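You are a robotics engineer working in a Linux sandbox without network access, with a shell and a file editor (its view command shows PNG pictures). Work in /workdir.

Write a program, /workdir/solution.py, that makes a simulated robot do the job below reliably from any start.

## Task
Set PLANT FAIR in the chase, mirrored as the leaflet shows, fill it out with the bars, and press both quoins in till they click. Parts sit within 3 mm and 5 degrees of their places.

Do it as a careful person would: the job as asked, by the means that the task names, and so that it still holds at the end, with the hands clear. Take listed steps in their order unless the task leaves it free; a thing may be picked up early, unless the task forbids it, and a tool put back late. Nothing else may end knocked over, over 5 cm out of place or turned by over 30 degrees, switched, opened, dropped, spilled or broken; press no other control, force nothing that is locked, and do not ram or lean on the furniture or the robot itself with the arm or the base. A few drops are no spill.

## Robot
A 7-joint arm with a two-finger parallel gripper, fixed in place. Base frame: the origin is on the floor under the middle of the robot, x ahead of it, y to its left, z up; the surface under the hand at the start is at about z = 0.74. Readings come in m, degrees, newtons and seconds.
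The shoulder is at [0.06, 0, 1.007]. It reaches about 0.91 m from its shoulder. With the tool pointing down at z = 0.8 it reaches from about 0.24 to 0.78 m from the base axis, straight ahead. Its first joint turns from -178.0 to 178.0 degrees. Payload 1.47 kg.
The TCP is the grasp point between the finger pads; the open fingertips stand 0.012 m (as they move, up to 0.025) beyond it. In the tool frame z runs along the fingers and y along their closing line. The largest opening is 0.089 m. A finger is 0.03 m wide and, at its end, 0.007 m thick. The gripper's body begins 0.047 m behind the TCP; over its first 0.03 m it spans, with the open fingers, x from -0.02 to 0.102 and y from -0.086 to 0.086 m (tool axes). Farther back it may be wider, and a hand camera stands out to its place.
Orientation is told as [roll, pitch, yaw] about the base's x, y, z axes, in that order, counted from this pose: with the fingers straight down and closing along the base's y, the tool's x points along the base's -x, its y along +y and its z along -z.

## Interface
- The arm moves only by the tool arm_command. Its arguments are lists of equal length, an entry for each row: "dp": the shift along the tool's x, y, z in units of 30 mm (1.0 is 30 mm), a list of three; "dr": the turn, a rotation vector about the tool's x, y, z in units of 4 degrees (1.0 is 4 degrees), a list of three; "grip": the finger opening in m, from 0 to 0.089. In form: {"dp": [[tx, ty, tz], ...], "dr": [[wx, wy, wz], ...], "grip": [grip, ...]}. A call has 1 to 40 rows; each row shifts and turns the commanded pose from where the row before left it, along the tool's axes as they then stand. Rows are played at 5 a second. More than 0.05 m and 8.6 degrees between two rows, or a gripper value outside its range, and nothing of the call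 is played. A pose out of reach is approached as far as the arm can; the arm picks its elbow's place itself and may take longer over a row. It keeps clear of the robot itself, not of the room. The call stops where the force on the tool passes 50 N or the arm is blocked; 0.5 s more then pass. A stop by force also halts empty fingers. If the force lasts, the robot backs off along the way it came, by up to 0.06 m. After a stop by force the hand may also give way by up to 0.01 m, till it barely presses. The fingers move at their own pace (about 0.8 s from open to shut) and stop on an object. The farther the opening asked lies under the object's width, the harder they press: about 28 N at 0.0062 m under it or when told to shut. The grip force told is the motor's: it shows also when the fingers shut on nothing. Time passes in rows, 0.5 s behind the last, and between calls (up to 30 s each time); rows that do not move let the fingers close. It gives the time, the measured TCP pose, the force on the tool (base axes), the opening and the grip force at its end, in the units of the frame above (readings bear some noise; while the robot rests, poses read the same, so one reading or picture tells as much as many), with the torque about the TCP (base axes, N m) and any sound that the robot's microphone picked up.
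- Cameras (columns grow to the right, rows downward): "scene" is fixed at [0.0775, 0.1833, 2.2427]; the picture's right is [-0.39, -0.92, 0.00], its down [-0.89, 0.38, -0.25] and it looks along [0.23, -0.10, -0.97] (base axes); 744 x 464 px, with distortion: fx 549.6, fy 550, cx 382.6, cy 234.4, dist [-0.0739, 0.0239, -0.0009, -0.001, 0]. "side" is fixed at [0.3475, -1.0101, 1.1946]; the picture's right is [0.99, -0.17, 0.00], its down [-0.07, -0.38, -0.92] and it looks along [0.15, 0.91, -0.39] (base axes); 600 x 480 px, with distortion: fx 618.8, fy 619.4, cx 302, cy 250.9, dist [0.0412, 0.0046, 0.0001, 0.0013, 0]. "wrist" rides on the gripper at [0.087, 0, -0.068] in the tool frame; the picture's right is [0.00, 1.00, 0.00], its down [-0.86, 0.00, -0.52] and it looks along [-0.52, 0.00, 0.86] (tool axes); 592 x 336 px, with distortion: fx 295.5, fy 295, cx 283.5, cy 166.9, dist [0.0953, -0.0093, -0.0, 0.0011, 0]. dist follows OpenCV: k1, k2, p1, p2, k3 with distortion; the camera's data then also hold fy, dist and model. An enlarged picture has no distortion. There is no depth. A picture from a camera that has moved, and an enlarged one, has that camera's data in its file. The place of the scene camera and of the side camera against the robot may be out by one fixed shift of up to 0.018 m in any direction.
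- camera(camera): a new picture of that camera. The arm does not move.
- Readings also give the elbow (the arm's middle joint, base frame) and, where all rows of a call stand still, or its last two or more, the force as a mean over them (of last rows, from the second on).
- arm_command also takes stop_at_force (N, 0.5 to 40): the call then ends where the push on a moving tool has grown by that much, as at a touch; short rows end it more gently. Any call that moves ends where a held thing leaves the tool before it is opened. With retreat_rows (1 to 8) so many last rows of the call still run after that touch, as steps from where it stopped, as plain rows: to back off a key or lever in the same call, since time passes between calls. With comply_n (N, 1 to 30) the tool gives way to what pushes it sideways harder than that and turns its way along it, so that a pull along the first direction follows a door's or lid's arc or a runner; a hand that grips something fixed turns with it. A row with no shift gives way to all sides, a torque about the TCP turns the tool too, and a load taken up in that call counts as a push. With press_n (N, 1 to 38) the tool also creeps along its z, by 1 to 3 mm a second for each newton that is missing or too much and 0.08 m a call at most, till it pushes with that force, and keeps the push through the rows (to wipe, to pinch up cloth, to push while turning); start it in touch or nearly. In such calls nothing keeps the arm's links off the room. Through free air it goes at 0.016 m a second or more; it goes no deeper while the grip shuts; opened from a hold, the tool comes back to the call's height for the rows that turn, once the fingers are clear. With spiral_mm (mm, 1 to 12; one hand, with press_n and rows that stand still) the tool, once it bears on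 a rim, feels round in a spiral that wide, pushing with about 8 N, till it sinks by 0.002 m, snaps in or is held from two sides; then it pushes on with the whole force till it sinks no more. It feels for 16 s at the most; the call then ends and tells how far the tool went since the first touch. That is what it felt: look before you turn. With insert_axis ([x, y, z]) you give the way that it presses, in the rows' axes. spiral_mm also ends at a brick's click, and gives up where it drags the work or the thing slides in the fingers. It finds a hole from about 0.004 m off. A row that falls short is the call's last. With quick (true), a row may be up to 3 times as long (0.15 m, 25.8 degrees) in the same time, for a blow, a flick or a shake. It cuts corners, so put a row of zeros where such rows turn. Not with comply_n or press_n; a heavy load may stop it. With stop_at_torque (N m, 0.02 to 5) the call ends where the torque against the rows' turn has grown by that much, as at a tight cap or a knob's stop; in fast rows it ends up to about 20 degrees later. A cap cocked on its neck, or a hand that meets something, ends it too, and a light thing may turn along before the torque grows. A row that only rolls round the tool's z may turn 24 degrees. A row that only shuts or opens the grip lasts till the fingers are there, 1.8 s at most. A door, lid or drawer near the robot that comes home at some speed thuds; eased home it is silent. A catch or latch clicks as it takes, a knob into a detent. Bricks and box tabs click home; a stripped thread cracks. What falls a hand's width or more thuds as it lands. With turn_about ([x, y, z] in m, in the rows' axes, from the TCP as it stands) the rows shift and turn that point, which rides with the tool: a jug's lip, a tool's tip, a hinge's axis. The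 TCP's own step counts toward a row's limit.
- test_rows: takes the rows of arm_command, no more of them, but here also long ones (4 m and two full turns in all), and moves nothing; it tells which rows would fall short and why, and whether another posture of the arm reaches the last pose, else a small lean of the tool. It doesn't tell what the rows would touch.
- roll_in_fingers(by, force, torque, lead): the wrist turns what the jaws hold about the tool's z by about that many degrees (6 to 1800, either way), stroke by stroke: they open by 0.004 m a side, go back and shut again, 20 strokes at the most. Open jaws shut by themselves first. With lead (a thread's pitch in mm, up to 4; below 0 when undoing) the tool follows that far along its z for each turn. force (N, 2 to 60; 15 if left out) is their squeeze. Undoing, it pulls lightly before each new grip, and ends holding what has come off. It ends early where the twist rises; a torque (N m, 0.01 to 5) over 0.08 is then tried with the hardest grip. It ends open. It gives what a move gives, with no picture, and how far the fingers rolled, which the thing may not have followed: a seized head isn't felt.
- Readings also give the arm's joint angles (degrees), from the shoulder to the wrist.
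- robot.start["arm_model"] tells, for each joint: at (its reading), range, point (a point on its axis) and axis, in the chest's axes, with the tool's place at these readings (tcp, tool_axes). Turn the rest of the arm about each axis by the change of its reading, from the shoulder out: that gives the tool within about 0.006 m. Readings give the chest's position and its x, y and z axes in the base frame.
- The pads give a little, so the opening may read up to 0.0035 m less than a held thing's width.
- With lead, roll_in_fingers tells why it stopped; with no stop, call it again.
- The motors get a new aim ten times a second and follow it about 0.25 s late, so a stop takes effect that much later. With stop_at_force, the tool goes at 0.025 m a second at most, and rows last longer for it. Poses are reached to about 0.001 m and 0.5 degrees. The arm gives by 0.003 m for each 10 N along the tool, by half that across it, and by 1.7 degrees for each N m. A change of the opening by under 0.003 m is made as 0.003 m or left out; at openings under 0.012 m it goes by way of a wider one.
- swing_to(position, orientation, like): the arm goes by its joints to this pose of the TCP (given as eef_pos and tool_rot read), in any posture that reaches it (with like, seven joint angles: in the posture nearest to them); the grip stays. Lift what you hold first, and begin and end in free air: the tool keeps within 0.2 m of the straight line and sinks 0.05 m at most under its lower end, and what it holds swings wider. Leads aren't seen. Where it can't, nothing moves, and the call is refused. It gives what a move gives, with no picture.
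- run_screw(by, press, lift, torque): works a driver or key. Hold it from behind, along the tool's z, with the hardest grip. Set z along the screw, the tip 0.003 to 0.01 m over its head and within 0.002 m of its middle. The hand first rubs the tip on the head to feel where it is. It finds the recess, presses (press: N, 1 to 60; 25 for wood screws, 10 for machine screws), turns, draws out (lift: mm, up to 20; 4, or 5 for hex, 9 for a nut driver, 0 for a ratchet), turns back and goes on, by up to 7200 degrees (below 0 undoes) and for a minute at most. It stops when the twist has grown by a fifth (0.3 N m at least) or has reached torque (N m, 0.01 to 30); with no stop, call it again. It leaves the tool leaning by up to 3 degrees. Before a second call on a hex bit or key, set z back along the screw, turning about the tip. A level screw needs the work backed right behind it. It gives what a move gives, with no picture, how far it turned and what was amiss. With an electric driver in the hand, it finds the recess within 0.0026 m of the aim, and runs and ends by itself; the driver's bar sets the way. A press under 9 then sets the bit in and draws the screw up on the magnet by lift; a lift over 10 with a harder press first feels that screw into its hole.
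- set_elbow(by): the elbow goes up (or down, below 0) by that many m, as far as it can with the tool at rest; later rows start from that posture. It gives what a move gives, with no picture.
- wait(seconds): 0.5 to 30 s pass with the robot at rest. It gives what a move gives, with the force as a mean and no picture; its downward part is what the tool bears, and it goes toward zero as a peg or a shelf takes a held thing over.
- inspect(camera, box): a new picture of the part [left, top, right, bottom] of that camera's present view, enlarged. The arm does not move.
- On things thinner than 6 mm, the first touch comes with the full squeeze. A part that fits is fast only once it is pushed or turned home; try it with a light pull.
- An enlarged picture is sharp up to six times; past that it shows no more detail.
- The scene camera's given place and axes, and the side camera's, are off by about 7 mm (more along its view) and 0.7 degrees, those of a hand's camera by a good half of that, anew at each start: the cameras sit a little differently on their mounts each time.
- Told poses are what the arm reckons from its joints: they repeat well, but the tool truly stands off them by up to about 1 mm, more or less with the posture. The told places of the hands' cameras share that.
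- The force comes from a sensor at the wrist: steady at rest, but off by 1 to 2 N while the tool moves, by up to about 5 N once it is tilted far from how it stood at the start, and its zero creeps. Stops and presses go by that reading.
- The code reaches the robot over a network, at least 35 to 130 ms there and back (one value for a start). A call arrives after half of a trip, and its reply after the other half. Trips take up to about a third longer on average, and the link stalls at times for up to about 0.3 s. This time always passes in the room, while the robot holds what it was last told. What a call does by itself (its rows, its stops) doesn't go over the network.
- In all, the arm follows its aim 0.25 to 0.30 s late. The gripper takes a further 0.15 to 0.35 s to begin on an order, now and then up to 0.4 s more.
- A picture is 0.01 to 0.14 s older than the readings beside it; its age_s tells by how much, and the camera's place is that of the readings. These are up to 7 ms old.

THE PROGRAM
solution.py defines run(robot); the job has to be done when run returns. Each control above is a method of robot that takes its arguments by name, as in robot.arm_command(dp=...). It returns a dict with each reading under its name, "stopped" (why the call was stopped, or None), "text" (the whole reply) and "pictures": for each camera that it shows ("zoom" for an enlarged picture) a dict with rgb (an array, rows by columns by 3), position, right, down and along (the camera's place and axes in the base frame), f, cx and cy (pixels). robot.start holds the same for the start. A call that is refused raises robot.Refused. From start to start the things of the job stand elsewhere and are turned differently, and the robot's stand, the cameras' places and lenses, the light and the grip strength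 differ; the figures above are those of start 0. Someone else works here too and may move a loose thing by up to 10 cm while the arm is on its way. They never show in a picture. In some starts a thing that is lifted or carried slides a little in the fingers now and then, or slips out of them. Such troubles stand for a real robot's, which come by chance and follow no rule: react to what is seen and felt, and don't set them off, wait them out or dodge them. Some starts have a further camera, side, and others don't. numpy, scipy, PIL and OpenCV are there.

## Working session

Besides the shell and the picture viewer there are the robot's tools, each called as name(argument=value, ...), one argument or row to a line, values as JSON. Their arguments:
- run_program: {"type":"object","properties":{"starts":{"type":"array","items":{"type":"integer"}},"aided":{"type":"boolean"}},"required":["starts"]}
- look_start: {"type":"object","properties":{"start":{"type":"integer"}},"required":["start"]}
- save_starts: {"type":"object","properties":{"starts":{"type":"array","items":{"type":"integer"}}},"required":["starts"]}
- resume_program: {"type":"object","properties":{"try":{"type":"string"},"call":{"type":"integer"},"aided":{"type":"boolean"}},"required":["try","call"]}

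Start 0 reads:
time: 0.0
eef_pos: [0.4072, 0.1057, 1.076]
tool_rot: [0.1, 0.0, -0.1]
force: [0.0, 0.0, 0.0]
moment: [0.0, 0.0, 0.0]
gripper_width: 0.0889
finger_force: 0.0
joint angles: [79.8, -36.7, -45.3, 119.8, -25.1, 88.0, -138.3]
elbow: [0.071, -0.15, 1.2639]
chest position: [0.0002, 0.0001, 1.0071]
chest axes: [[1.0, -0.0002, 0.0], [0.0002, 1.0, 0.0], [0.0, 0.0, 1.0]]
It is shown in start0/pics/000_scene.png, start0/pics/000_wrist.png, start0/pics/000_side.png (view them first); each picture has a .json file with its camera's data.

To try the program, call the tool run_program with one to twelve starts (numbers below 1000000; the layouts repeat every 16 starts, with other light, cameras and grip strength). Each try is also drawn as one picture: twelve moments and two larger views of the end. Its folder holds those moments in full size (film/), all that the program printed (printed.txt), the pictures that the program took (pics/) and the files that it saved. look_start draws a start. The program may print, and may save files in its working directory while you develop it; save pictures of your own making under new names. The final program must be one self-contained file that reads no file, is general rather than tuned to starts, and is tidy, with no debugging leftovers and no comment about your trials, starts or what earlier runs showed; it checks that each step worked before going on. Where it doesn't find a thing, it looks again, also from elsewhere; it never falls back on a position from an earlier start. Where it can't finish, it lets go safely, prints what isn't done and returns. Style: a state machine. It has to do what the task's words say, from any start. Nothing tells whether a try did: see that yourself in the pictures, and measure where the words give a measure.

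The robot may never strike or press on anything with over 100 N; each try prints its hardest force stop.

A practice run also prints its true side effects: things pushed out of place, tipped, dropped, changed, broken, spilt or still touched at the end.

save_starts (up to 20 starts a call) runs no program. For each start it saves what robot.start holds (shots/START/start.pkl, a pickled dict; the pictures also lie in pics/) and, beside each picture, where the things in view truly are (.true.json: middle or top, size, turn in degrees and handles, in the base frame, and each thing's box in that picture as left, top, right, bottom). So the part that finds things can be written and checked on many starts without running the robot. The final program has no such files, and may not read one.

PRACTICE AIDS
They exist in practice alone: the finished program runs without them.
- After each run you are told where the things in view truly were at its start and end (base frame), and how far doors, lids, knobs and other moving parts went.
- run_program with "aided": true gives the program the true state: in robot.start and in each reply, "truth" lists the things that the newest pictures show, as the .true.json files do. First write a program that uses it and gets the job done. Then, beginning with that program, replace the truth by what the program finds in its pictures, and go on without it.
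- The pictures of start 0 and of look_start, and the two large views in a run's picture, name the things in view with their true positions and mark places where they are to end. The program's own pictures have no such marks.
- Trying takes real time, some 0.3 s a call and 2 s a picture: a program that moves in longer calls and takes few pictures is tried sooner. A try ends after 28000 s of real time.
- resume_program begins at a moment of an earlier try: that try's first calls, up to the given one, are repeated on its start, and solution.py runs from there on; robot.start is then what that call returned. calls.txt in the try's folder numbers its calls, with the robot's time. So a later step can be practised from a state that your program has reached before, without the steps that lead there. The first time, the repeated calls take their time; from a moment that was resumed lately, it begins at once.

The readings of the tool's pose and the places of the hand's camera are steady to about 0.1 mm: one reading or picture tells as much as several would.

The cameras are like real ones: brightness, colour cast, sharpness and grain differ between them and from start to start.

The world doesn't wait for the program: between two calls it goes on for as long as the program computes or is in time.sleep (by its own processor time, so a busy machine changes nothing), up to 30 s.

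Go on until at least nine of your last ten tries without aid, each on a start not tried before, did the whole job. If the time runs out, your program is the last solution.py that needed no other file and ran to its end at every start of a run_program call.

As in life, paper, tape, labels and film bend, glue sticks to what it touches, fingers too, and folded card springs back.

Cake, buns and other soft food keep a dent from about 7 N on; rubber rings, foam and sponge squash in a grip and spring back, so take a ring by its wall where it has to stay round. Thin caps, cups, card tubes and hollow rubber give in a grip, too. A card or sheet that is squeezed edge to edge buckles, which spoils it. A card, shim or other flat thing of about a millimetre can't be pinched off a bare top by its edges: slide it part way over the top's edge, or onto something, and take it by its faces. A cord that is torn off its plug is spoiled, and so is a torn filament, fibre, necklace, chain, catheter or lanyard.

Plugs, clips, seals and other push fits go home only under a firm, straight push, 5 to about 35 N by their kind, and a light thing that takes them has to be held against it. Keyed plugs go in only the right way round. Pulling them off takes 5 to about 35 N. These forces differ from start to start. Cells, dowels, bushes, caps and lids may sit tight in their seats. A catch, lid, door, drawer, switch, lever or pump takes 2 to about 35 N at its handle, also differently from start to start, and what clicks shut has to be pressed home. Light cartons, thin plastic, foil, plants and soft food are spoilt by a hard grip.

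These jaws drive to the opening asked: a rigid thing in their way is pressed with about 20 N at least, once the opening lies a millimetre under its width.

```bash
cd /workdir; ls -laR . | head -50; for f in start0/pics/*.json; do echo $f; cat $f; echo; done; nproc; free -g; python3 -c "import cv2, scipy, numpy; print(cv2.__version__, scipy.__version__, numpy.__version__)"
```

```text
.:
total 16
drwxr-xr-x  4 agent agent 4096 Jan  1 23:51 .
drwxr-xr-x 22 root  root  4096 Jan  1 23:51 ..
drwxr-xr-x  2 agent agent 4096 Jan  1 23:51 pics
drwxr-xr-x  3 agent agent 4096 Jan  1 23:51 start0

./pics:
total 8
drwxr-xr-x 2 agent agent 4096 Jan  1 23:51 .
drwxr-xr-x 4 agent agent 4096 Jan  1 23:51 ..

./start0:
total 12
drwxr-xr-x 3 agent agent 4096 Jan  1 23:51 .
drwxr-xr-x 4 agent agent 4096 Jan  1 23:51 ..
drwxr-xr-x 2 agent agent 4096 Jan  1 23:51 pics

./start0/pics:
total 1292
drwxr-xr-x 2 agent agent   4096 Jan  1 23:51 .
drwxr-xr-x 3 agent agent   4096 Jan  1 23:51 ..
-rw-r--r-- 1 agent agent    277 Jan  1  1970 000_scene.json
-rw-r--r-- 1 agent agent 566189 Jan  1  1970 000_scene.png
-rw-r--r-- 1 agent agent    276 Jan  1  1970 000_side.json
-rw-r--r-- 1 agent agent 449032 Jan  1  1970 000_side.png
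-rw-r--r-- 1 agent agent    270 Jan  1  1970 000_wrist.json
-rw-r--r-- 1 agent agent 280295 Jan  1  1970 000_wrist.png
start0/pics/000_scene.json
{"position": [0.0775, 0.1833, 2.2427], "right": [-0.3906, -0.9206, 0.0], "down": [-0.8902, 0.3777, -0.2547], "along": [0.2345, -0.0995, -0.967], "f": 549.6, "cx": 382.6, "cy": 234.4, "fy": 550.0, "dist": [-0.0739, 0.0239, -0.0009, -0.001, 0], "model": "radial", "age_s": 0.049}
start0/pics/000_side.json
{"position": [0.3475, -1.0101, 1.1946], "right": [0.9858, -0.1681, 0.0], "down": [-0.0651, -0.3821, -0.9218], "along": [0.1549, 0.9087, -0.3876], "f": 618.8, "cx": 302.0, "cy": 250.9, "fy": 619.4, "dist": [0.0412, 0.0046, 0.0001, 0.0013, 0], "model": "radial", "age_s": 0.038}
start0/pics/000_wrist.json
{"position": [0.3185, 0.1048, 1.1448], "right": [0.001, 1.0, 0.0022], "down": [0.8551, -0.0021, 0.5186], "along": [0.5186, 0.0014, -0.8551], "f": 295.5, "cx": 283.5, "cy": 166.9, "fy": 295.0, "dist": [0.0953, -0.0093, -0.0, 0.0011, 0], "model": "radial", "age_s": 0.041}
2
               total        used        free      shared  buff/cache   available
Mem:               3           0           3           0           0           3
Swap:              0           0           0
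4.12.0 1.16.1 2.3.5
```

View /workdir/start0/pics/000_scene.png

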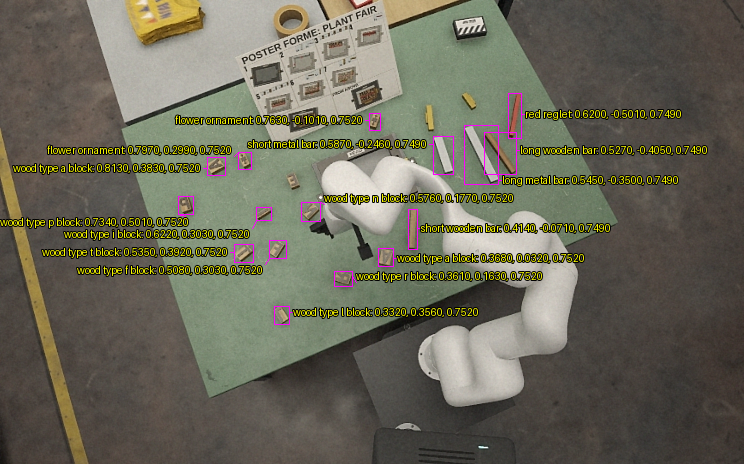

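View /workdir/start0/pics/000_wrist.png

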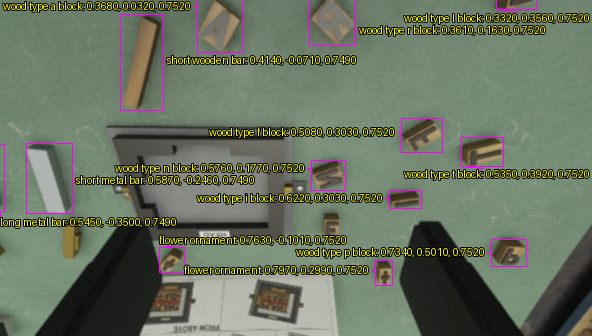

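View /workdir/start0/pics/000_side.png

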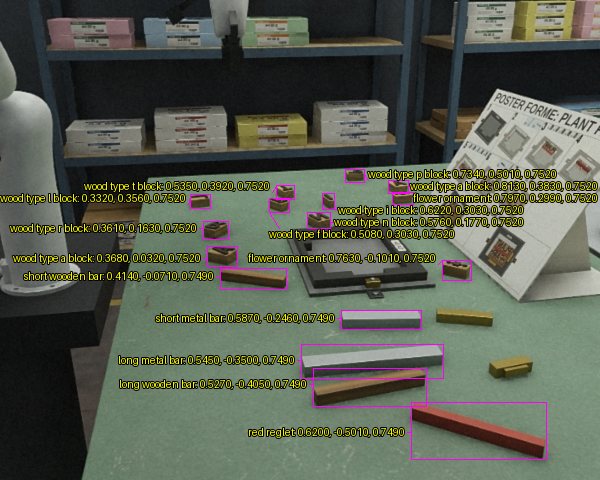

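save_starts(
  starts=[0,1,2,3,4,5,6,7,8,9,10,11,12,13,14,15],
)

```text
shots/0: start.pkl, pics/000_scene.true.json, pics/000_wrist.true.json, pics/000_side.true.json
shots/1: start.pkl, pics/000_scene.true.json, pics/000_wrist.true.json, pics/000_side.true.json
shots/2: start.pkl, pics/000_scene.true.json, pics/000_wrist.true.json, pics/000_side.true.json
shots/3: start.pkl, pics/000_scene.true.json, pics/000_wrist.true.json, pics/000_side.true.json
shots/4: start.pkl, pics/000_scene.true.json, pics/000_wrist.true.json, pics/000_side.true.json
shots/5: start.pkl, pics/000_scene.true.json, pics/000_wrist.true.json, pics/000_side.true.json
shots/6: start.pkl, pics/000_scene.true.json, pics/000_wrist.true.json, pics/000_side.true.json
shots/7: start.pkl, pics/000_scene.true.json, pics/000_wrist.true.json, pics/000_side.true.json
shots/8: start.pkl, pics/000_scene.true.json, pics/000_wrist.true.json, pics/000_side.true.json
shots/9: start.pkl, pics/000_scene.true.json, pics/000_wrist.true.json, pics/000_side.true.json
shots/10: start.pkl, pics/000_scene.true.json, pics/000_wrist.true.json, pics/000_side.true.json
shots/11: start.pkl, pics/000_scene.true.json, pics/000_wrist.true.json, pics/000_side.true.json
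shots/12: start.pkl, pics/000_scene.true.json, pics/000_wrist.true.json, pics/000_side.true.json
shots/13: start.pkl, pics/000_scene.true.json, pics/000_wrist.true.json, pics/000_side.true.json
shots/14: start.pkl, pics/000_scene.true.json, pics/000_wrist.true.json, pics/000_side.true.json
shots/15: start.pkl, pics/000_scene.true.json, pics/000_wrist.true.json, pics/000_side.true.json
```

look_start(
  start=1,
)

```text
time: 0.0
eef_pos: [0.4353, 0.0929, 1.0733]
tool_rot: [0.0, 0.0, -0.1]
force: [0.0, 0.0, 0.0]
moment: [0.0, 0.0, 0.0]
gripper_width: 0.0889
finger_force: 0.0
joint angles: [88.1, -38.2, -53.4, 115.9, -29.8, 89.3, -138.2]
elbow: [0.097, -0.1582, 1.2571]
chest position: [0.0001, -0.0003, 1.0068]
chest axes: [[1.0, -0.0002, 0.0], [0.0002, 1.0, 0.0], [0.0, 0.0, 1.0]]
pictures: runs/002_start1/pics/000_scene.png, runs/002_start1/pics/000_wrist.png, runs/002_start1/pics/000_side.png
```

```bash
cd /workdir; ls -R shots/0 runs; python3 -c "
import json
for c in ['scene','wrist','side']:
    d=json.load(open(f'shots/0/pics/000_{c}.true.json'))
    print(c, type(d))
    if isinstance(d,dict):
        for k,v in d.items():
            if isinstance(v,list):
                for e in v: print('  ',e)
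            else: print(k,v)
    else:
        for e in d: print('  ',e)
"
python3 -c "
import pickle
d=pickle.load(open('shots/0/start.pkl','rb'))
for k,v in d.items():
    if k=='pictures':
        for c,p in v.items(): print(c,{a:(b.shape if a=='rgb' else b) for a,b in p.items()})
    else: print(k,v)
"; for i in $(seq 0 15); do ls shots/$i/pics | tr '\n' ' '; echo; done
```

```text
runs:
002_start1

runs/002_start1:
pics

runs/002_start1/pics:
000_scene.json
000_scene.png
000_side.json
000_side.png
000_wrist.json
000_wrist.png

shots/0:
pics
start.pkl

shots/0/pics:
000_scene.json
000_scene.png
000_scene.true.json
000_side.json
000_side.png
000_side.true.json
000_wrist.json
000_wrist.png
000_wrist.true.json
scene <class 'dict'>
time_s 0.0
   {'name': 'long metal bar', 'centre': [0.545, -0.35, 0.749], 'size': [0.184, 0.025, 0.017], 'yaw': -1.0, 'tilt': 0, 'foot_top_z': [0.74, 0.757], 'box': [464, 125, 498, 184]}
   {'name': 'short metal bar', 'centre': [0.587, -0.246, 0.749], 'size': [0.114, 0.025, 0.017], 'yaw': 172.0, 'tilt': 0, 'foot_top_z': [0.74, 0.757], 'box': [433, 136, 453, 174]}
   {'name': 'red reglet', 'centre': [0.62, -0.501, 0.749], 'size': [0.142, 0.013, 0.017], 'yaw': 144.0, 'tilt': 0, 'foot_top_z': [0.74, 0.757], 'box': [508, 93, 521, 138]}
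   {'name': 'short wooden bar', 'centre': [0.414, -0.071, 0.749], 'size': [0.114, 0.017, 0.017], 'yaw': 154.0, 'tilt': 0, 'foot_top_z': [0.74, 0.757], 'box': [408, 209, 417, 249]}
   {'name': 'long wooden bar', 'centre': [0.527, -0.405, 0.749], 'size': [0.142, 0.017, 0.017], 'yaw': -172.0, 'tilt': 0, 'foot_top_z': [0.74, 0.757], 'box': [484, 132, 516, 174]}
   {'name': 'wood type t block', 'centre': [0.535, 0.392, 0.752], 'size': [0.027, 0.042, 0.023], 'yaw': -163.0, 'tilt': 0, 'foot_top_z': [0.74, 0.763], 'box': [234, 244, 253, 262]}
   {'name': 'wood type n block', 'centre': [0.576, 0.177, 0.752], 'size': [0.031, 0.042, 0.023], 'yaw': 23.0, 'tilt': 0, 'foot_top_z': [0.74, 0.763], 'box': [301, 202, 320, 221]}
   {'name': 'wood type a block', 'centre': [0.813, 0.383, 0.752], 'size': [0.033, 0.042, 0.023], 'yaw': 9.0, 'tilt': 0, 'foot_top_z': [0.74, 0.763], 'box': [207, 157, 225, 175]}
   {'name': 'wood type l block', 'centre': [0.332, 0.356, 0.752], 'size': [0.023, 0.042, 0.023], 'yaw': 100.0, 'tilt': 0, 'foot_top_z': [0.74, 0.763], 'box': [274, 306, 289, 324]}
   {'name': 'wood type p block', 'centre': [0.734, 0.501, 0.752], 'size': [0.028, 0.042, 0.023], 'yaw': -91.0, 'tilt': 0, 'foot_top_z': [0.74, 0.763], 'box': [178, 196, 193, 214]}
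   {'name': 'flower ornament', 'centre': [0.763, -0.101, 0.752], 'size': [0.021, 0.042, 0.023], 'yaw': -131.0, 'tilt': 0, 'foot_top_z': [0.74, 0.763], 'box': [369, 113, 380, 130]}
   {'name': 'wood type r block', 'centre': [0.361, 0.163, 0.752], 'size': [0.029, 0.042, 0.023], 'yaw': 140.0, 'tilt': 0, 'foot_top_z': [0.74, 0.763], 'box': [334, 271, 352, 286]}
   {'name': 'wood type i block', 'centre': [0.622, 0.303, 0.752], 'size': [0.014, 0.042, 0.023], 'yaw': -169.0, 'tilt': 0, 'foot_top_z': [0.74, 0.763], 'box': [256, 207, 271, 220]}
   {'name': 'wood type a block', 'centre': [0.368, 0.032, 0.752], 'size': [0.033, 0.042, 0.023], 'yaw': 54.0, 'tilt': 0, 'foot_top_z': [0.74, 0.763], 'box': [378, 248, 393, 266]}
   {'name': 'wood type f block', 'centre': [0.508, 0.303, 0.752], 'size': [0.024, 0.042, 0.023], 'yaw': -143.0, 'tilt': 0, 'foot_top_z': [0.74, 0.763], 'box': [269, 240, 286, 258]}
   {'name': 'flower ornament', 'centre': [0.797, 0.299, 0.752], 'size': [0.021, 0.042, 0.023], 'yaw': -85.0, 'tilt': 0, 'foot_top_z': [0.74, 0.763], 'box': [238, 152, 251, 169]}
wrist <class 'dict'>
time_s 0.0
   {'name': 'long metal bar', 'centre': [0.545, -0.35, 0.749], 'size': [0.184, 0.025, 0.017], 'yaw': -1.0, 'tilt': 0, 'foot_top_z': [0.74, 0.757], 'box': [-34, 144, 4, 211]}
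   {'name': 'short metal bar', 'centre': [0.587, -0.246, 0.749], 'size': [0.114, 0.025, 0.017], 'yaw': 172.0, 'tilt': 0, 'foot_top_z': [0.74, 0.757], 'box': [26, 143, 72, 213]}
   {'name': 'red reglet', 'centre': [0.62, -0.501, 0.749], 'size': [0.142, 0.013, 0.017], 'yaw': 144.0, 'tilt': 0, 'foot_top_z': [0.74, 0.757]}
   {'name': 'short wooden bar', 'centre': [0.414, -0.071, 0.749], 'size': [0.114, 0.017, 0.017], 'yaw': 154.0, 'tilt': 0, 'foot_top_z': [0.74, 0.757], 'box': [120, 14, 163, 110]}
   {'name': 'long wooden bar', 'centre': [0.527, -0.405, 0.749], 'size': [0.142, 0.017, 0.017], 'yaw': -172.0, 'tilt': 0, 'foot_top_z': [0.74, 0.757]}
   {'name': 'wood type t block', 'centre': [0.535, 0.392, 0.752], 'size': [0.027, 0.042, 0.023], 'yaw': -163.0, 'tilt': 0, 'foot_top_z': [0.74, 0.763], 'box': [461, 137, 503, 166]}
   {'name': 'wood type n block', 'centre': [0.576, 0.177, 0.752], 'size': [0.031, 0.042, 0.023], 'yaw': 23.0, 'tilt': 0, 'foot_top_z': [0.74, 0.763], 'box': [311, 160, 345, 190]}
   {'name': 'wood type a block', 'centre': [0.813, 0.383, 0.752], 'size': [0.033, 0.042, 0.023], 'yaw': 9.0, 'tilt': 0, 'foot_top_z': [0.74, 0.763]}
   {'name': 'wood type l block', 'centre': [0.332, 0.356, 0.752], 'size': [0.023, 0.042, 0.023], 'yaw': 100.0, 'tilt': 0, 'foot_top_z': [0.74, 0.763], 'box': [496, -12, 536, 9]}
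   {'name': 'wood type p block', 'centre': [0.734, 0.501, 0.752], 'size': [0.028, 0.042, 0.023], 'yaw': -91.0, 'tilt': 0, 'foot_top_z': [0.74, 0.763], 'box': [491, 239, 526, 266]}
   {'name': 'flower ornament', 'centre': [0.763, -0.101, 0.752], 'size': [0.021, 0.042, 0.023], 'yaw': -131.0, 'tilt': 0, 'foot_top_z': [0.74, 0.763], 'box': [159, 247, 184, 272]}
   {'name': 'wood type r block', 'centre': [0.361, 0.163, 0.752], 'size': [0.029, 0.042, 0.023], 'yaw': 140.0, 'tilt': 0, 'foot_top_z': [0.74, 0.763], 'box': [309, -4, 355, 45]}
   {'name': 'wood type i block', 'centre': [0.622, 0.303, 0.752], 'size': [0.014, 0.042, 0.023], 'yaw': -169.0, 'tilt': 0, 'foot_top_z': [0.74, 0.763], 'box': [389, 190, 421, 208]}
   {'name': 'wood type a block', 'centre': [0.368, 0.032, 0.752], 'size': [0.033, 0.042, 0.023], 'yaw': 54.0, 'tilt': 0, 'foot_top_z': [0.74, 0.763], 'box': [197, -1, 242, 52]}
   {'name': 'wood type f block', 'centre': [0.508, 0.303, 0.752], 'size': [0.024, 0.042, 0.023], 'yaw': -143.0, 'tilt': 0, 'foot_top_z': [0.74, 0.763], 'box': [401, 118, 442, 152]}
   {'name': 'flower ornament', 'centre': [0.797, 0.299, 0.752], 'size': [0.021, 0.042, 0.023], 'yaw': -85.0, 'tilt': 0, 'foot_top_z': [0.74, 0.763], 'box': [375, 260, 392, 285]}
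side <class 'dict'>
time_s 0.0
   {'name': 'long metal bar', 'centre': [0.545, -0.35, 0.749], 'size': [0.184, 0.025, 0.017], 'yaw': -1.0, 'tilt': 0, 'foot_top_z': [0.74, 0.757], 'box': [301, 344, 443, 378]}
   {'name': 'short metal bar', 'centre': [0.587, -0.246, 0.749], 'size': [0.114, 0.025, 0.017], 'yaw': 172.0, 'tilt': 0, 'foot_top_z': [0.74, 0.757], 'box': [341, 310, 421, 329]}
   {'name': 'red reglet', 'centre': [0.62, -0.501, 0.749], 'size': [0.142, 0.013, 0.017], 'yaw': 144.0, 'tilt': 0, 'foot_top_z': [0.74, 0.757], 'box': [411, 402, 546, 459]}
   {'name': 'short wooden bar', 'centre': [0.414, -0.071, 0.749], 'size': [0.114, 0.017, 0.017], 'yaw': 154.0, 'tilt': 0, 'foot_top_z': [0.74, 0.757], 'box': [220, 268, 286, 289]}
   {'name': 'long wooden bar', 'centre': [0.527, -0.405, 0.749], 'size': [0.142, 0.017, 0.017], 'yaw': -172.0, 'tilt': 0, 'foot_top_z': [0.74, 0.757], 'box': [313, 368, 426, 406]}
   {'name': 'wood type t block', 'centre': [0.535, 0.392, 0.752], 'size': [0.027, 0.042, 0.023], 'yaw': -163.0, 'tilt': 0, 'foot_top_z': [0.74, 0.763], 'box': [276, 185, 294, 199]}
   {'name': 'wood type n block', 'centre': [0.576, 0.177, 0.752], 'size': [0.031, 0.042, 0.023], 'yaw': 23.0, 'tilt': 0, 'foot_top_z': [0.74, 0.763], 'box': [307, 212, 330, 228]}
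   {'name': 'wood type a block', 'centre': [0.813, 0.383, 0.752], 'size': [0.033, 0.042, 0.023], 'yaw': 9.0, 'tilt': 0, 'foot_top_z': [0.74, 0.763], 'box': [388, 180, 408, 193]}
   {'name': 'wood type l block', 'centre': [0.332, 0.356, 0.752], 'size': [0.023, 0.042, 0.023], 'yaw': 100.0, 'tilt': 0, 'foot_top_z': [0.74, 0.763], 'box': [190, 194, 210, 208]}
   {'name': 'wood type p block', 'centre': [0.734, 0.501, 0.752], 'size': [0.028, 0.042, 0.023], 'yaw': -91.0, 'tilt': 0, 'foot_top_z': [0.74, 0.763], 'box': [345, 169, 364, 182]}
   {'name': 'flower ornament', 'centre': [0.763, -0.101, 0.752], 'size': [0.021, 0.042, 0.023], 'yaw': -131.0, 'tilt': 0, 'foot_top_z': [0.74, 0.763], 'box': [442, 260, 471, 280]}
   {'name': 'wood type r block', 'centre': [0.361, 0.163, 0.752], 'size': [0.029, 0.042, 0.023], 'yaw': 140.0, 'tilt': 0, 'foot_top_z': [0.74, 0.763], 'box': [203, 221, 228, 239]}
   {'name': 'wood type i block', 'centre': [0.622, 0.303, 0.752], 'size': [0.014, 0.042, 0.023], 'yaw': -169.0, 'tilt': 0, 'foot_top_z': [0.74, 0.763], 'box': [322, 193, 334, 209]}
   {'name': 'wood type a block', 'centre': [0.368, 0.032, 0.752], 'size': [0.033, 0.042, 0.023], 'yaw': 54.0, 'tilt': 0, 'foot_top_z': [0.74, 0.763], 'box': [207, 246, 237, 266]}
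   {'name': 'wood type f block', 'centre': [0.508, 0.303, 0.752], 'size': [0.024, 0.042, 0.023], 'yaw': -143.0, 'tilt': 0, 'foot_top_z': [0.74, 0.763], 'box': [269, 198, 289, 212]}
   {'name': 'flower ornament', 'centre': [0.797, 0.299, 0.752], 'size': [0.021, 0.042, 0.023], 'yaw': -85.0, 'tilt': 0, 'foot_top_z': [0.74, 0.763], 'box': [392, 192, 413, 204]}
stopped None
text time: 0.0
eef_pos: [0.4072, 0.1057, 1.076]
tool_rot: [0.1, 0.0, -0.1]
force: [0.0, 0.0, 0.0]
moment: [0.0, 0.0, 0.0]
gripper_width: 0.0889
finger_force: 0.0
joint angles: [79.8, -36.7, -45.3, 119.8, -25.1, 88.0, -138.3]
elbow: [0.071, -0.15, 1.2639]
chest position: [0.0002, 0.0001, 1.0071]
chest axes: [[1.0, -0.0002, 0.0], [0.0002, 1.0, 0.0], [0.0, 0.0, 1.0]]
time 0.0
eef_pos [0.4072, 0.1057, 1.076]
tool_rot [0.1, 0.0, -0.1]
force [0.0, 0.0, 0.0]
moment [0.0, 0.0, 0.0]
gripper_width 0.0889
finger_force 0.0
joint angles [79.8, -36.7, -45.3, 119.8, -25.1, 88.0, -138.3]
elbow [0.071, -0.15, 1.2639]
chest position [0.0002, 0.0001, 1.0071]
chest axes [[1.0, -0.0002, 0.0], [0.0002, 1.0, 0.0], [0.0, 0.0, 1.0]]
scene {'position': array([0.0775, 0.1833, 2.2427]), 'right': array([-0.3906, -0.9206,  0.    ]), 'down': array([-0.8902,  0.3777, -0.2547]), 'along': array([ 0.2345, -0.0995, -0.967 ]), 'f': 549.6, 'cx': 382.6, 'cy': 234.4, 'fy': 550.0, 'dist': array([-0.0739,  0.0239, -0.0009, -0.001 ,  0.    ]), 'model': 'radial', 'age_s': 0.049, 'rgb': (464, 744, 3)}
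wrist {'position': array([0.3185, 0.1048, 1.1448]), 'right': array([0.001 , 1.    , 0.0022]), 'down': array([ 0.8551, -0.0021,  0.5186]), 'along': array([ 0.5186,  0.0014, -0.8551]), 'f': 295.5, 'cx': 283.5, 'cy': 166.9, 'fy': 295.0, 'dist': array([ 0.0953, -0.0093, -0.    ,  0.0011,  0.    ]), 'model': 'radial', 'age_s': 0.041, 'rgb': (336, 592, 3)}
side {'position': array([ 0.3475, -1.0101,  1.1946]), 'right': array([ 0.9858, -0.1681,  0.    ]), 'down': array([-0.0651, -0.3821, -0.9218]), 'along': array([ 0.1549,  0.9087, -0.3876]), 'f': 618.8, 'cx': 302.0, 'cy': 250.9, 'fy': 619.4, 'dist': array([0.0412, 0.0046, 0.0001, 0.0013, 0.    ]), 'model': 'radial', 'age_s': 0.038, 'rgb': (480, 600, 3)}
arm_model {'at': [79.77, -36.71, -45.28, 119.76, -25.07, 87.98, -138.29], 'range': [[-175.0, 175.0], [-116.0, 118.0], [-175.0, 175.0], [-3.0, 181.0], [-175.0, 175.0], [-95.0, 178.0], [-175.0, 175.0]], 'point': [[0.06, 0.0, 0.0], [0.06, 0.0, 0.0], [0.0289, -0.1724, 0.2349], [0.0709, -0.1498, 0.257], [0.3502, 0.0546, 0.3158], [0.3502, 0.0546, 0.3158], [0.4071, 0.1054, 0.219]], 'axis': [[0.0, 0.0, 1.0], [-0.9841, 0.1776, 0.0], [-0.1061, -0.5882, 0.8017], [-0.5913, 0.6855, 0.4247], [0.7467, 0.6644, -0.0329], [-0.6647, 0.7471, 0.0013], [0.0009, 0.0025, -1.0]], 'slides': [False, False, False, False, False, False, False], 'tcp': [0.4072, 0.1058, 0.0692], 'tool_axes': [[-1.0, 0.0009, -0.0009], [0.0009, 1.0, 0.0025], [0.0009, 0.0025, -1.0]]}
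000_scene.json 000_scene.png 000_scene.true.json 000_side.json 000_side.png 000_side.true.json 000_wrist.json 000_wrist.png 000_wrist.true.json 
000_scene.json 000_scene.png 000_scene.true.json 000_side.json 000_side.png 000_side.true.json 000_wrist.json 000_wrist.png 000_wrist.true.json 
000_scene.json 000_scene.png 000_scene.true.json 000_side.json 000_side.png 000_side.true.json 000_wrist.json 000_wrist.png 000_wrist.true.json 
000_scene.json 000_scene.png 000_scene.true.json 000_side.json 000_side.png 000_side.true.json 000_wrist.json 000_wrist.png 000_wrist.true.json 
000_scene.json 000_scene.png 000_scene.true.json 000_side.json 000_side.png 000_side.true.json 000_wrist.json 000_wrist.png 000_wrist.true.json 
000_scene.json 000_scene.png 000_scene.true.json 000_side.json 000_side.png 000_side.true.json 000_wrist.json 000_wrist.png 000_wrist.true.json 
000_scene.json 000_scene.png 000_scene.true.json 000_side.json 000_side.png 000_side.true.json 000_wrist.json 000_wrist.png 000_wrist.true.json 
000_scene.json 000_scene.png 000_scene.true.json 000_side.json 000_side.png 000_side.true.json 000_wrist.json 000_wrist.png 000_wrist.true.json 
000_scene.json 000_scene.png 000_scene.true.json 000_side.json 000_side.png 000_side.true.json 000_wrist.json 000_wrist.png 000_wrist.true.json 
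000_scene.json 000_scene.png 000_scene.true.json 000_side.json 000_side.png 000_side.true.json 000_wrist.json 000_wrist.png 000_wrist.true.json 
000_scene.json 000_scene.png 000_scene.true.json 000_side.json 000_side.png 000_side.true.json 000_wrist.json 000_wrist.png 000_wrist.true.json 
000_scene.json 000_scene.png 000_scene.true.json 000_side.json 000_side.png 000_side.true.json 000_wrist.json 000_wrist.png 000_wrist.true.json 
000_scene.json 000_scene.png 000_scene.true.json 000_side.json 000_side.png 000_side.true.json 000_wrist.json 000_wrist.png 000_wrist.true.json 
000_scene.json 000_scene.png 000_scene.true.json 000_side.json 000_side.png 000_side.true.json 000_wrist.json 000_wrist.png 000_wrist.true.json 
000_scene.json 000_scene.png 000_scene.true.json 000_side.json 000_side.png 000_side.true.json 000_wrist.json 000_wrist.png 000_wrist.true.json 
000_scene.json 000_scene.png 000_scene.true.json 000_side.json 000_side.png 000_side.true.json 000_wrist.json 000_wrist.png 000_wrist.true.json 
```

View /workdir/runs/002_start1/pics/000_scene.png

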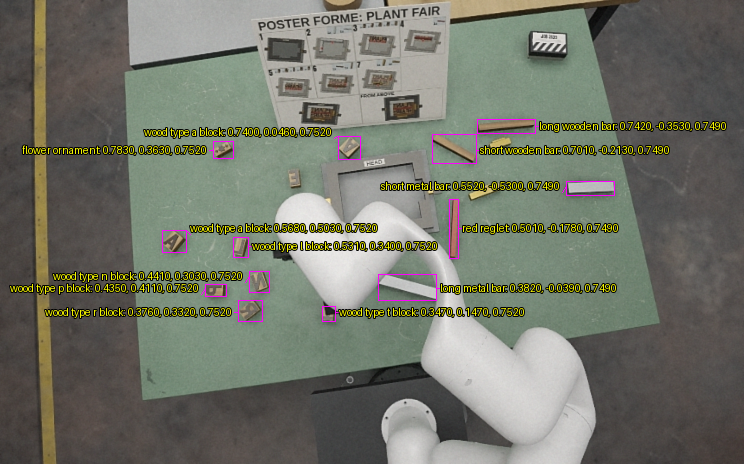

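```bash
cd /workdir; mkdir -p v; python3 -c "
import cv2, numpy as np
ims=[cv2.imread(f'shots/{i}/pics/000_scene.png') for i in range(16)]
for k in range(4):
    a=ims[4*k:4*k+4]
    cv2.imwrite(f'v/sc{k}.png',np.vstack([np.hstack(a[:2]),np.hstack(a[2:])]))
"
for i in $(seq 0 15); do cat shots/$i/pics/000_scene.json | cut -c1-260; echo; done
```

```text
{"position": [0.0775, 0.1833, 2.2427], "right": [-0.3906, -0.9206, 0.0], "down": [-0.8902, 0.3777, -0.2547], "along": [0.2345, -0.0995, -0.967], "f": 549.6, "cx": 382.6, "cy": 234.4, "fy": 550.0, "dist": [-0.0739, 0.0239, -0.0009, -0.001, 0], "model": "radial"

{"position": [0.3049, 0.0163, 1.9276], "right": [-0.1412, -0.99, 0.0], "down": [-0.9757, 0.1391, -0.1695], "along": [0.1678, -0.0239, -0.9855], "f": 492.1, "cx": 382.6, "cy": 234.4, "fy": 492.5, "dist": [-0.0739, 0.0239, -0.0009, -0.001, 0], "model": "radial",

{"position": [0.7829, 0.1782, 1.8928], "right": [-0.789, 0.6144, 0.0], "down": [0.5807, 0.7456, -0.327], "along": [-0.2009, -0.258, -0.945], "f": 365.5, "cx": 382.6, "cy": 234.4, "fy": 365.8, "dist": [-0.0739, 0.0239, -0.0009, -0.001, 0], "model": "radial", "a

{"position": [0.3099, -0.1094, 1.8623], "right": [0.6001, -0.7999, 0.0], "down": [-0.7821, -0.5868, -0.2097], "along": [0.1678, 0.1259, -0.9778], "f": 423.6, "cx": 382.6, "cy": 234.4, "fy": 423.9, "dist": [-0.0739, 0.0239, -0.0009, -0.001, 0], "model": "radial

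{"position": [0.1917, -0.2486, 1.8517], "right": [0.4516, -0.8922, 0.0], "down": [-0.8391, -0.4247, -0.34], "along": [0.3034, 0.1535, -0.9404], "f": 446.0, "cx": 382.6, "cy": 234.4, "fy": 446.3, "dist": [-0.0739, 0.0239, -0.0009, -0.001, 0], "model": "radial",

{"position": [0.2345, 0.223, 1.8013], "right": [-0.5373, -0.8434, 0.0], "down": [-0.7771, 0.495, -0.3888], "along": [0.3279, -0.2089, -0.9213], "f": 486.2, "cx": 382.6, "cy": 234.4, "fy": 486.6, "dist": [-0.0739, 0.0239, -0.0009, -0.001, 0], "model": "radial",

{"position": [0.3101, 0.0115, 1.8747], "right": [-0.215, -0.9766, 0.0], "down": [-0.9531, 0.2098, -0.2183], "along": [0.2132, -0.0469, -0.9759], "f": 478.7, "cx": 382.6, "cy": 234.4, "fy": 479.1, "dist": [-0.0739, 0.0239, -0.0009, -0.001, 0], "model": "radial"

{"position": [0.0964, -0.0963, 2.2416], "right": [0.1988, -0.98, 0.0], "down": [-0.9455, -0.1918, -0.2632], "along": [0.2579, 0.0523, -0.9647], "f": 587.2, "cx": 382.6, "cy": 234.4, "fy": 587.6, "dist": [-0.0739, 0.0239, -0.0009, -0.001, 0], "model": "radial",

{"position": [0.1868, 0.1041, 2.2033], "right": [-0.4035, -0.915, 0.0], "down": [-0.8729, 0.3849, -0.3], "along": [0.2745, -0.121, -0.9539], "f": 587.2, "cx": 382.6, "cy": 234.4, "fy": 587.6, "dist": [-0.0739, 0.0239, -0.0009, -0.001, 0], "model": "radial", "a

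{"position": [0.4912, 0.1964, 1.8837], "right": [-0.9703, -0.242, 0.0], "down": [-0.239, 0.9581, -0.158], "along": [0.0382, -0.1533, -0.9874], "f": 323.4, "cx": 382.6, "cy": 234.4, "fy": 323.7, "dist": [-0.0739, 0.0239, -0.0009, -0.001, 0], "model": "radial", 

{"position": [0.3675, -0.3615, 1.8332], "right": [0.7148, -0.6993, 0.0], "down": [-0.6765, -0.6914, -0.2537], "along": [0.1774, 0.1814, -0.9673], "f": 348.6, "cx": 382.6, "cy": 234.4, "fy": 348.9, "dist": [-0.0739, 0.0239, -0.0009, -0.001, 0], "model": "radial

{"position": [0.3442, -0.0033, 1.9028], "right": [-0.4497, -0.8932, 0.0], "down": [-0.8767, 0.4414, -0.1913], "along": [0.1709, -0.086, -0.9815], "f": 538.9, "cx": 382.6, "cy": 234.4, "fy": 539.3, "dist": [-0.0739, 0.0239, -0.0009, -0.001, 0], "model": "radial

{"position": [0.2878, 0.2658, 1.8467], "right": [-0.5128, -0.8585, 0.0], "down": [-0.8187, 0.489, -0.301], "along": [0.2584, -0.1544, -0.9536], "f": 443.6, "cx": 382.6, "cy": 234.4, "fy": 443.9, "dist": [-0.0739, 0.0239, -0.0009, -0.001, 0], "model": "radial",

{"position": [0.3365, -0.2927, 1.8764], "right": [0.5276, -0.8495, 0.0], "down": [-0.825, -0.5124, -0.2381], "along": [0.2023, 0.1256, -0.9712], "f": 355.8, "cx": 382.6, "cy": 234.4, "fy": 356.1, "dist": [-0.0739, 0.0239, -0.0009, -0.001, 0], "model": "radial"

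{"position": [0.1259, 0.0748, 2.1823], "right": [0.1235, -0.9923, 0.0], "down": [-0.9505, -0.1183, -0.2874], "along": [0.2852, 0.0355, -0.9578], "f": 587.2, "cx": 382.6, "cy": 234.4, "fy": 587.6, "dist": [-0.0739, 0.0239, -0.0009, -0.001, 0], "model": "radial"

{"position": [0.1574, -0.1183, 1.89], "right": [0.3378, -0.9412, 0.0], "down": [-0.8834, -0.317, -0.3451], "along": [0.3248, 0.1166, -0.9386], "f": 554.5, "cx": 382.6, "cy": 234.4, "fy": 554.9, "dist": [-0.0739, 0.0239, -0.0009, -0.001, 0], "model": "radial", 
```

View /workdir/v/sc0.png

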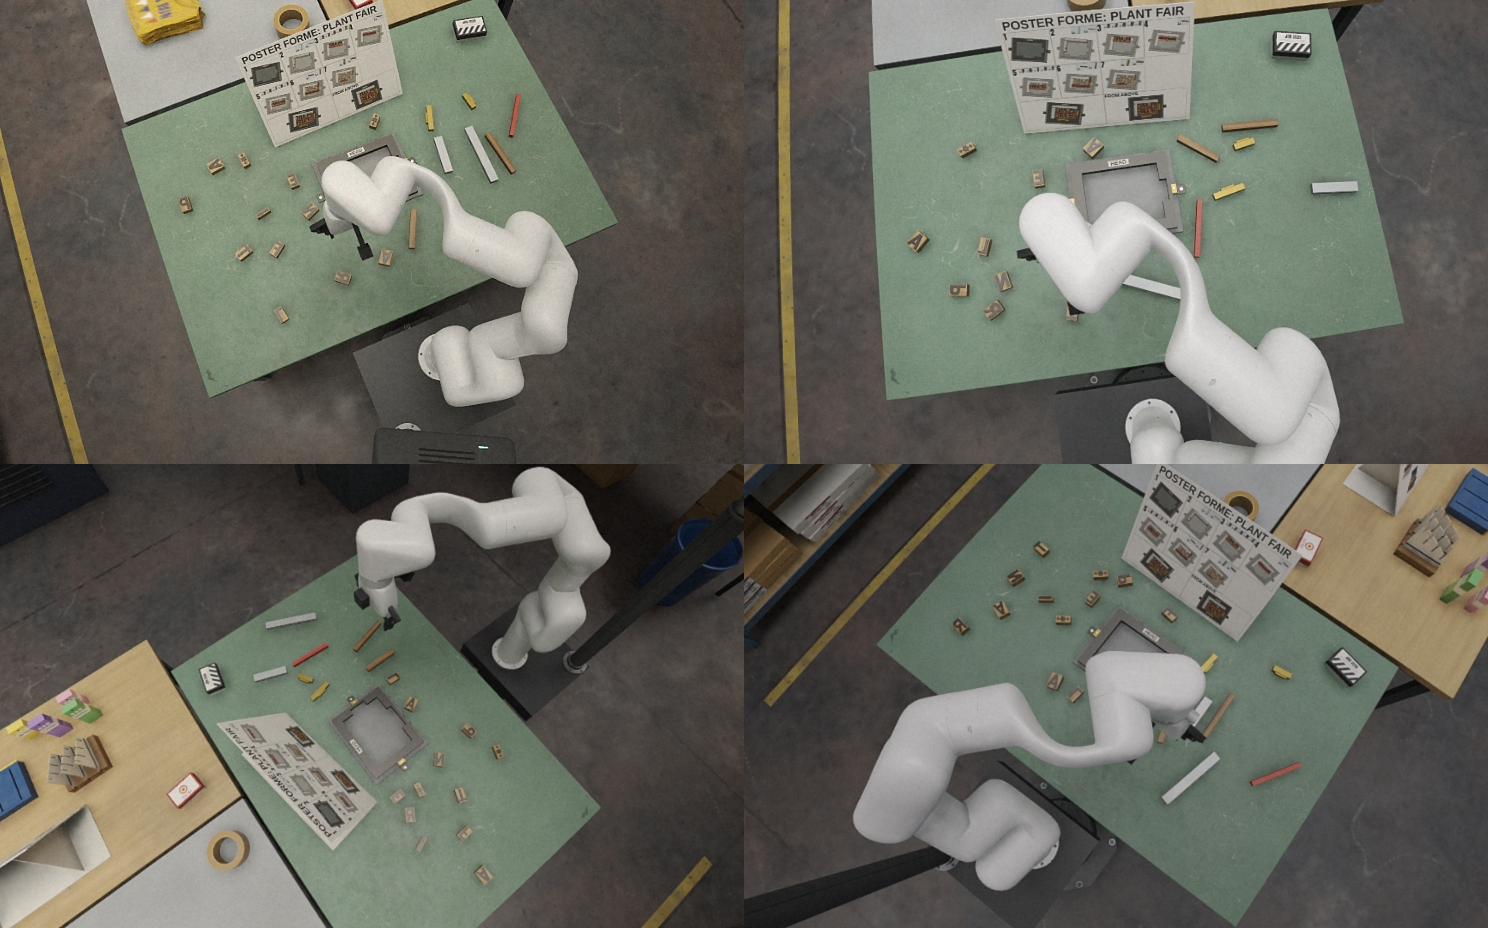

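View /workdir/v/sc1.png

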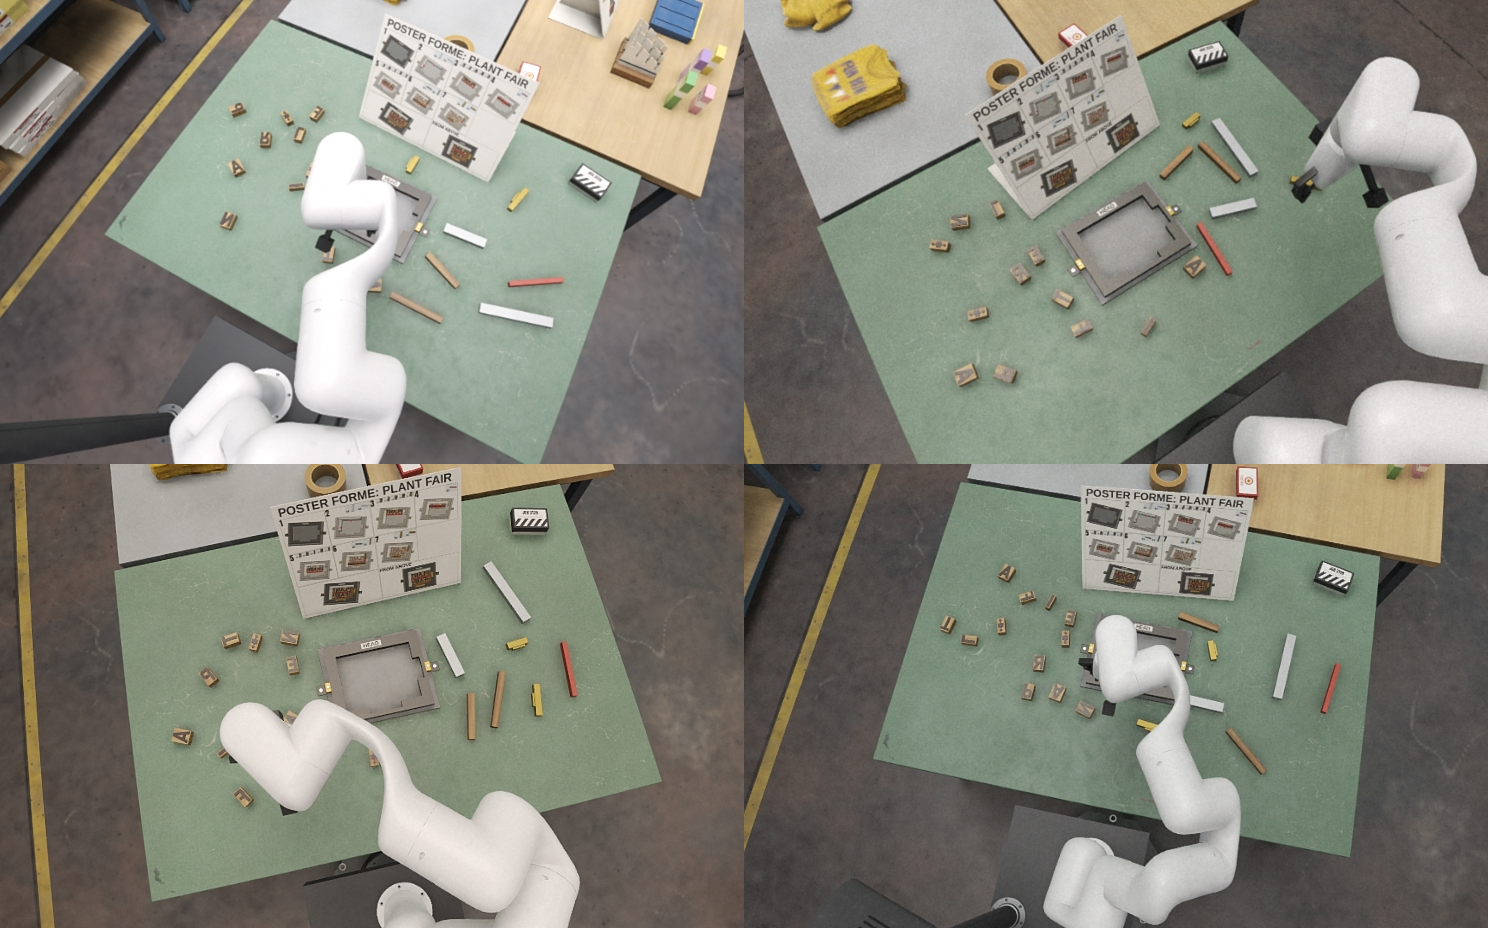

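```bash
cd /workdir; cat > solution.py <<'EOF'
import numpy as np, pickle, cv2
from scipy.spatial.transform import Rotation as Rot
R0=np.diag([-1.,1,-1])
def rot(rpy): return Rot.from_euler('xyz',rpy,degrees=True).as_matrix()@R0
class Arm:
    def __init__(s,robot):
        s.r=robot; s.last=robot.start; s.p=np.array(robot.start['eef_pos']); s.R=rot(robot.start['tool_rot']); s.g=0.089
    def go(s,p,R,g=None,**kw):
        g=s.g if g is None else g
        p=np.array(p,float)
        rv=Rot.from_matrix(s.R.T@R).as_rotvec()
        n=int(max(1,np.ceil(np.linalg.norm(p-s.p)/0.04),np.ceil(np.degrees(np.linalg.norm(rv))/8)))
        dp=[];dr=[];Rc=s.R
        for i in range(n):
            dp.append((Rc.T@(p-s.p)/n/0.03).tolist()); dr.append((np.degrees(rv)/n/4).tolist())
            Rc=Rc@Rot.from_rotvec(rv/n).as_matrix()
        s.last=s.r.arm_command(dp=dp,dr=dr,grip=[g]*n,**kw)
        s.p=p;s.R=R;s.g=g
        print(s.last['text']); print(list(s.last.keys()), list(s.last.get('pictures',{}).keys()))
        return s.last
def run(robot):
    print(robot.start.get('truth'))
    a=Arm(robot)
    a.go([0.55,-0.4,1.05],rot([0,0,0]))
    r=robot.camera(camera='scene')
    print(r['text'])
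    robot.inspect(camera='scene',box=[260,0,460,130])
    robot.inspect(camera='scene',box=[310,130,450,240])
    a.go([0.62,0.05,1.05],rot([0,-25,0]))
    r=robot.camera(camera='wrist')
    for b in ([100,0,300,115],[280,0,480,115],[100,100,300,215],[280,100,480,215]):
        r=robot.inspect(camera='wrist',box=b)
        print(r['text'], {k:(v.shape if k=='rgb' else v) for k,v in r['pictures']['zoom'].items()})
    a.go([0.6,0.03,0.9],rot([0,0,0]))
    r=robot.camera(camera='wrist')
    a.go([0.5,0.03,0.9],rot([0,31,0]))
    r=robot.camera(camera='wrist')
EOF
```

```text
(no output)
```

run_program(
  starts=[1],
  aided=true,
)

```text
start 1: the program ran to its end; ended at 9 s after 14 calls; force stops 0; side effects: none; picture: runs/003_start1/film.png
truly, at the start (base frame, m): long metal bar middle [0.382, -0.039, 0.749], turned 67.0 degrees; short metal bar middle [0.552, -0.53, 0.749], turned 84.0 degrees; red reglet middle [0.501, -0.178, 0.749], turned -12.0 degrees; short wooden bar middle [0.701, -0.213, 0.749], turned -128.0 degrees; long wooden bar middle [0.742, -0.353, 0.749], turned -92.0 degrees; wood type t block middle [0.347, 0.147, 0.752], turned 77.0 degrees; wood type n block middle [0.441, 0.303, 0.752], turned -77.0 degrees; wood type a block middle [0.74, 0.046, 0.752], turned 39.0 degrees; wood type l block middle [0.531, 0.34, 0.752], turned -109.0 degrees; wood type p block middle [0.435, 0.411, 0.752], turned -8.0 degrees; flower ornament middle [0.783, 0.363, 0.752], turned -158.0 degrees; wood type r block middle [0.376, 0.332, 0.752], turned -150.0 degrees; wood type i block middle [0.52, 0.204, 0.752], turned -80.0 degrees; wood type a block middle [0.568, 0.503, 0.752], turned -136.0 degrees; wood type f block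 middle [0.597, 0.22, 0.752], turned 134.0 degrees; flower ornament middle [0.438, 0.121, 0.752], turned -67.0 degrees
truly, at the end (base frame, m): long metal bar middle [0.382, -0.039, 0.749], turned 67.0 degrees; short metal bar middle [0.552, -0.53, 0.749], turned 84.0 degrees; red reglet middle [0.501, -0.178, 0.749], turned -12.0 degrees; short wooden bar middle [0.701, -0.213, 0.749], turned -128.0 degrees; long wooden bar middle [0.742, -0.353, 0.749], turned -92.0 degrees; wood type t block middle [0.347, 0.147, 0.752], turned 77.0 degrees; wood type n block middle [0.441, 0.303, 0.752], turned -77.0 degrees; wood type a block middle [0.74, 0.046, 0.752], turned 39.0 degrees; wood type l block middle [0.531, 0.34, 0.752], turned -109.0 degrees; wood type p block middle [0.435, 0.411, 0.752], turned -8.0 degrees; flower ornament middle [0.783, 0.363, 0.752], turned -158.0 degrees; wood type r block middle [0.376, 0.332, 0.752], turned -150.0 degrees; wood type i block middle [0.52, 0.204, 0.752], turned -80.0 degrees; wood type a block middle [0.568, 0.503, 0.752], turned -136.0 degrees; wood type f block middle [0.597, 0.22, 0.752], turned 134.0 degrees; flower ornament middle [0.438, 0.121, 0.752], turned -67.0 degrees
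cy of its own {'position': array([0.4902, 0.1412, 1.0786]), 'right': array([9.0e-04, 1.0e+00, 2.6e-03]), 'down': array([ 0.5584, -0.0026,  0.8296]), 'along': array([ 8.296e-01,  8.000e-04, -5.584e-01]), 'f': 880.6, 'cx': 535.9, 'cy': 484.2, 'age_s': 0.047, 'rgb': (335, 592, 3)}
2.97 times; it has an f, cx and cy of its own {'position': array([0.4901, 0.141 , 1.0786]), 'right': array([9.e-04, 1.e+00, 3.e-03]), 'down': array([ 0.5581, -0.0029,  0.8298]), 'along': array([ 0.8298,  0.0009, -0.5581]), 'f': 877.5, 'cx': 21.1, 'cy': 482.8, 'age_s': 0.021, 'rgb': (335, 592, 3)}
2.92 times; it has an f, cx and cy of its own {'position': array([0.4903, 0.1406, 1.0787]), 'right': array([0.0015, 1.    , 0.0034]), 'down': array([ 0.5581, -0.0036,  0.8298]), 'along': array([ 8.298e-01,  7.000e-04, -5.581e-01]), 'f': 862.2, 'cx': 531.4, 'cy': 194.4, 'age_s': 0.048, 'rgb': (335, 592, 3)}
2.92 times; it has an f, cx and cy of its own {'position': array([0.4903, 0.1403, 1.0787]), 'right': array([0.0015, 1.    , 0.0037]), 'down': array([ 0.5582, -0.0039,  0.8297]), 'along': array([ 8.297e-01,  8.000e-04, -5.582e-01]), 'f': 861.6, 'cx': 25.5, 'cy': 194.3, 'age_s': 0.031, 'rgb': (335, 592, 3)}
time: 7.9
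eef_pos: [0.5792, 0.1208, 0.9033]
tool_rot: [0.2, -0.1, -0.2]
force: [-0.1, 0.5, 0.3]
moment: [-0.08, -0.02, 0.0]
gripper_width: 0.0889
finger_force: 0.1
joint angles: [136.0, -92.5, -67.3, 101.8, -87.7, 112.5, -122.1]
elbow: [0.305, -0.1691, 1.0151]
joints allow a turn about the tool's z of: [300.0, -50.0]
chest position: [0.0001, -0.0003, 1.0068]
chest axes: [[1.0, 0.0, 0.0], [0.0, 1.0, 0.0], [0.0, 0.0, 1.0]]
['stopped', 'text', 'time', 'eef_pos', 'tool_rot', 'force', 'moment', 'gripper_width', 'finger_force', 'joint angles', 'elbow', "joints allow a turn about the tool's z of", 'chest position', 'chest axes', 'truth', 'pictures'] []
time: 9.3
eef_pos: [0.4797, 0.1205, 0.9042]
tool_rot: [0.1, 30.8, -0.2]
force: [-0.1, 1.1, 0.1]
moment: [-0.16, -0.02, 0.08]
gripper_width: 0.0889
finger_force: 0.1
joint angles: [140.4, -93.2, -68.6, 91.5, -62.5, 127.8, -113.5]
elbow: [0.317, -0.1489, 1.0101]
joints allow a turn about the tool's z of: [330.0, -70.0]
chest position: [0.0001, -0.0003, 1.0068]
chest axes: [[1.0, 0.0, 0.0], [0.0, 1.0, 0.0], [0.0, 0.0, 1.0]]
['stopped', 'text', 'time', 'eef_pos', 'tool_rot', 'force', 'moment', 'gripper_width', 'finger_force', 'joint angles', 'elbow', "joints allow a turn about the tool's z of", 'chest position', 'chest axes', 'truth', 'pictures'] []
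```

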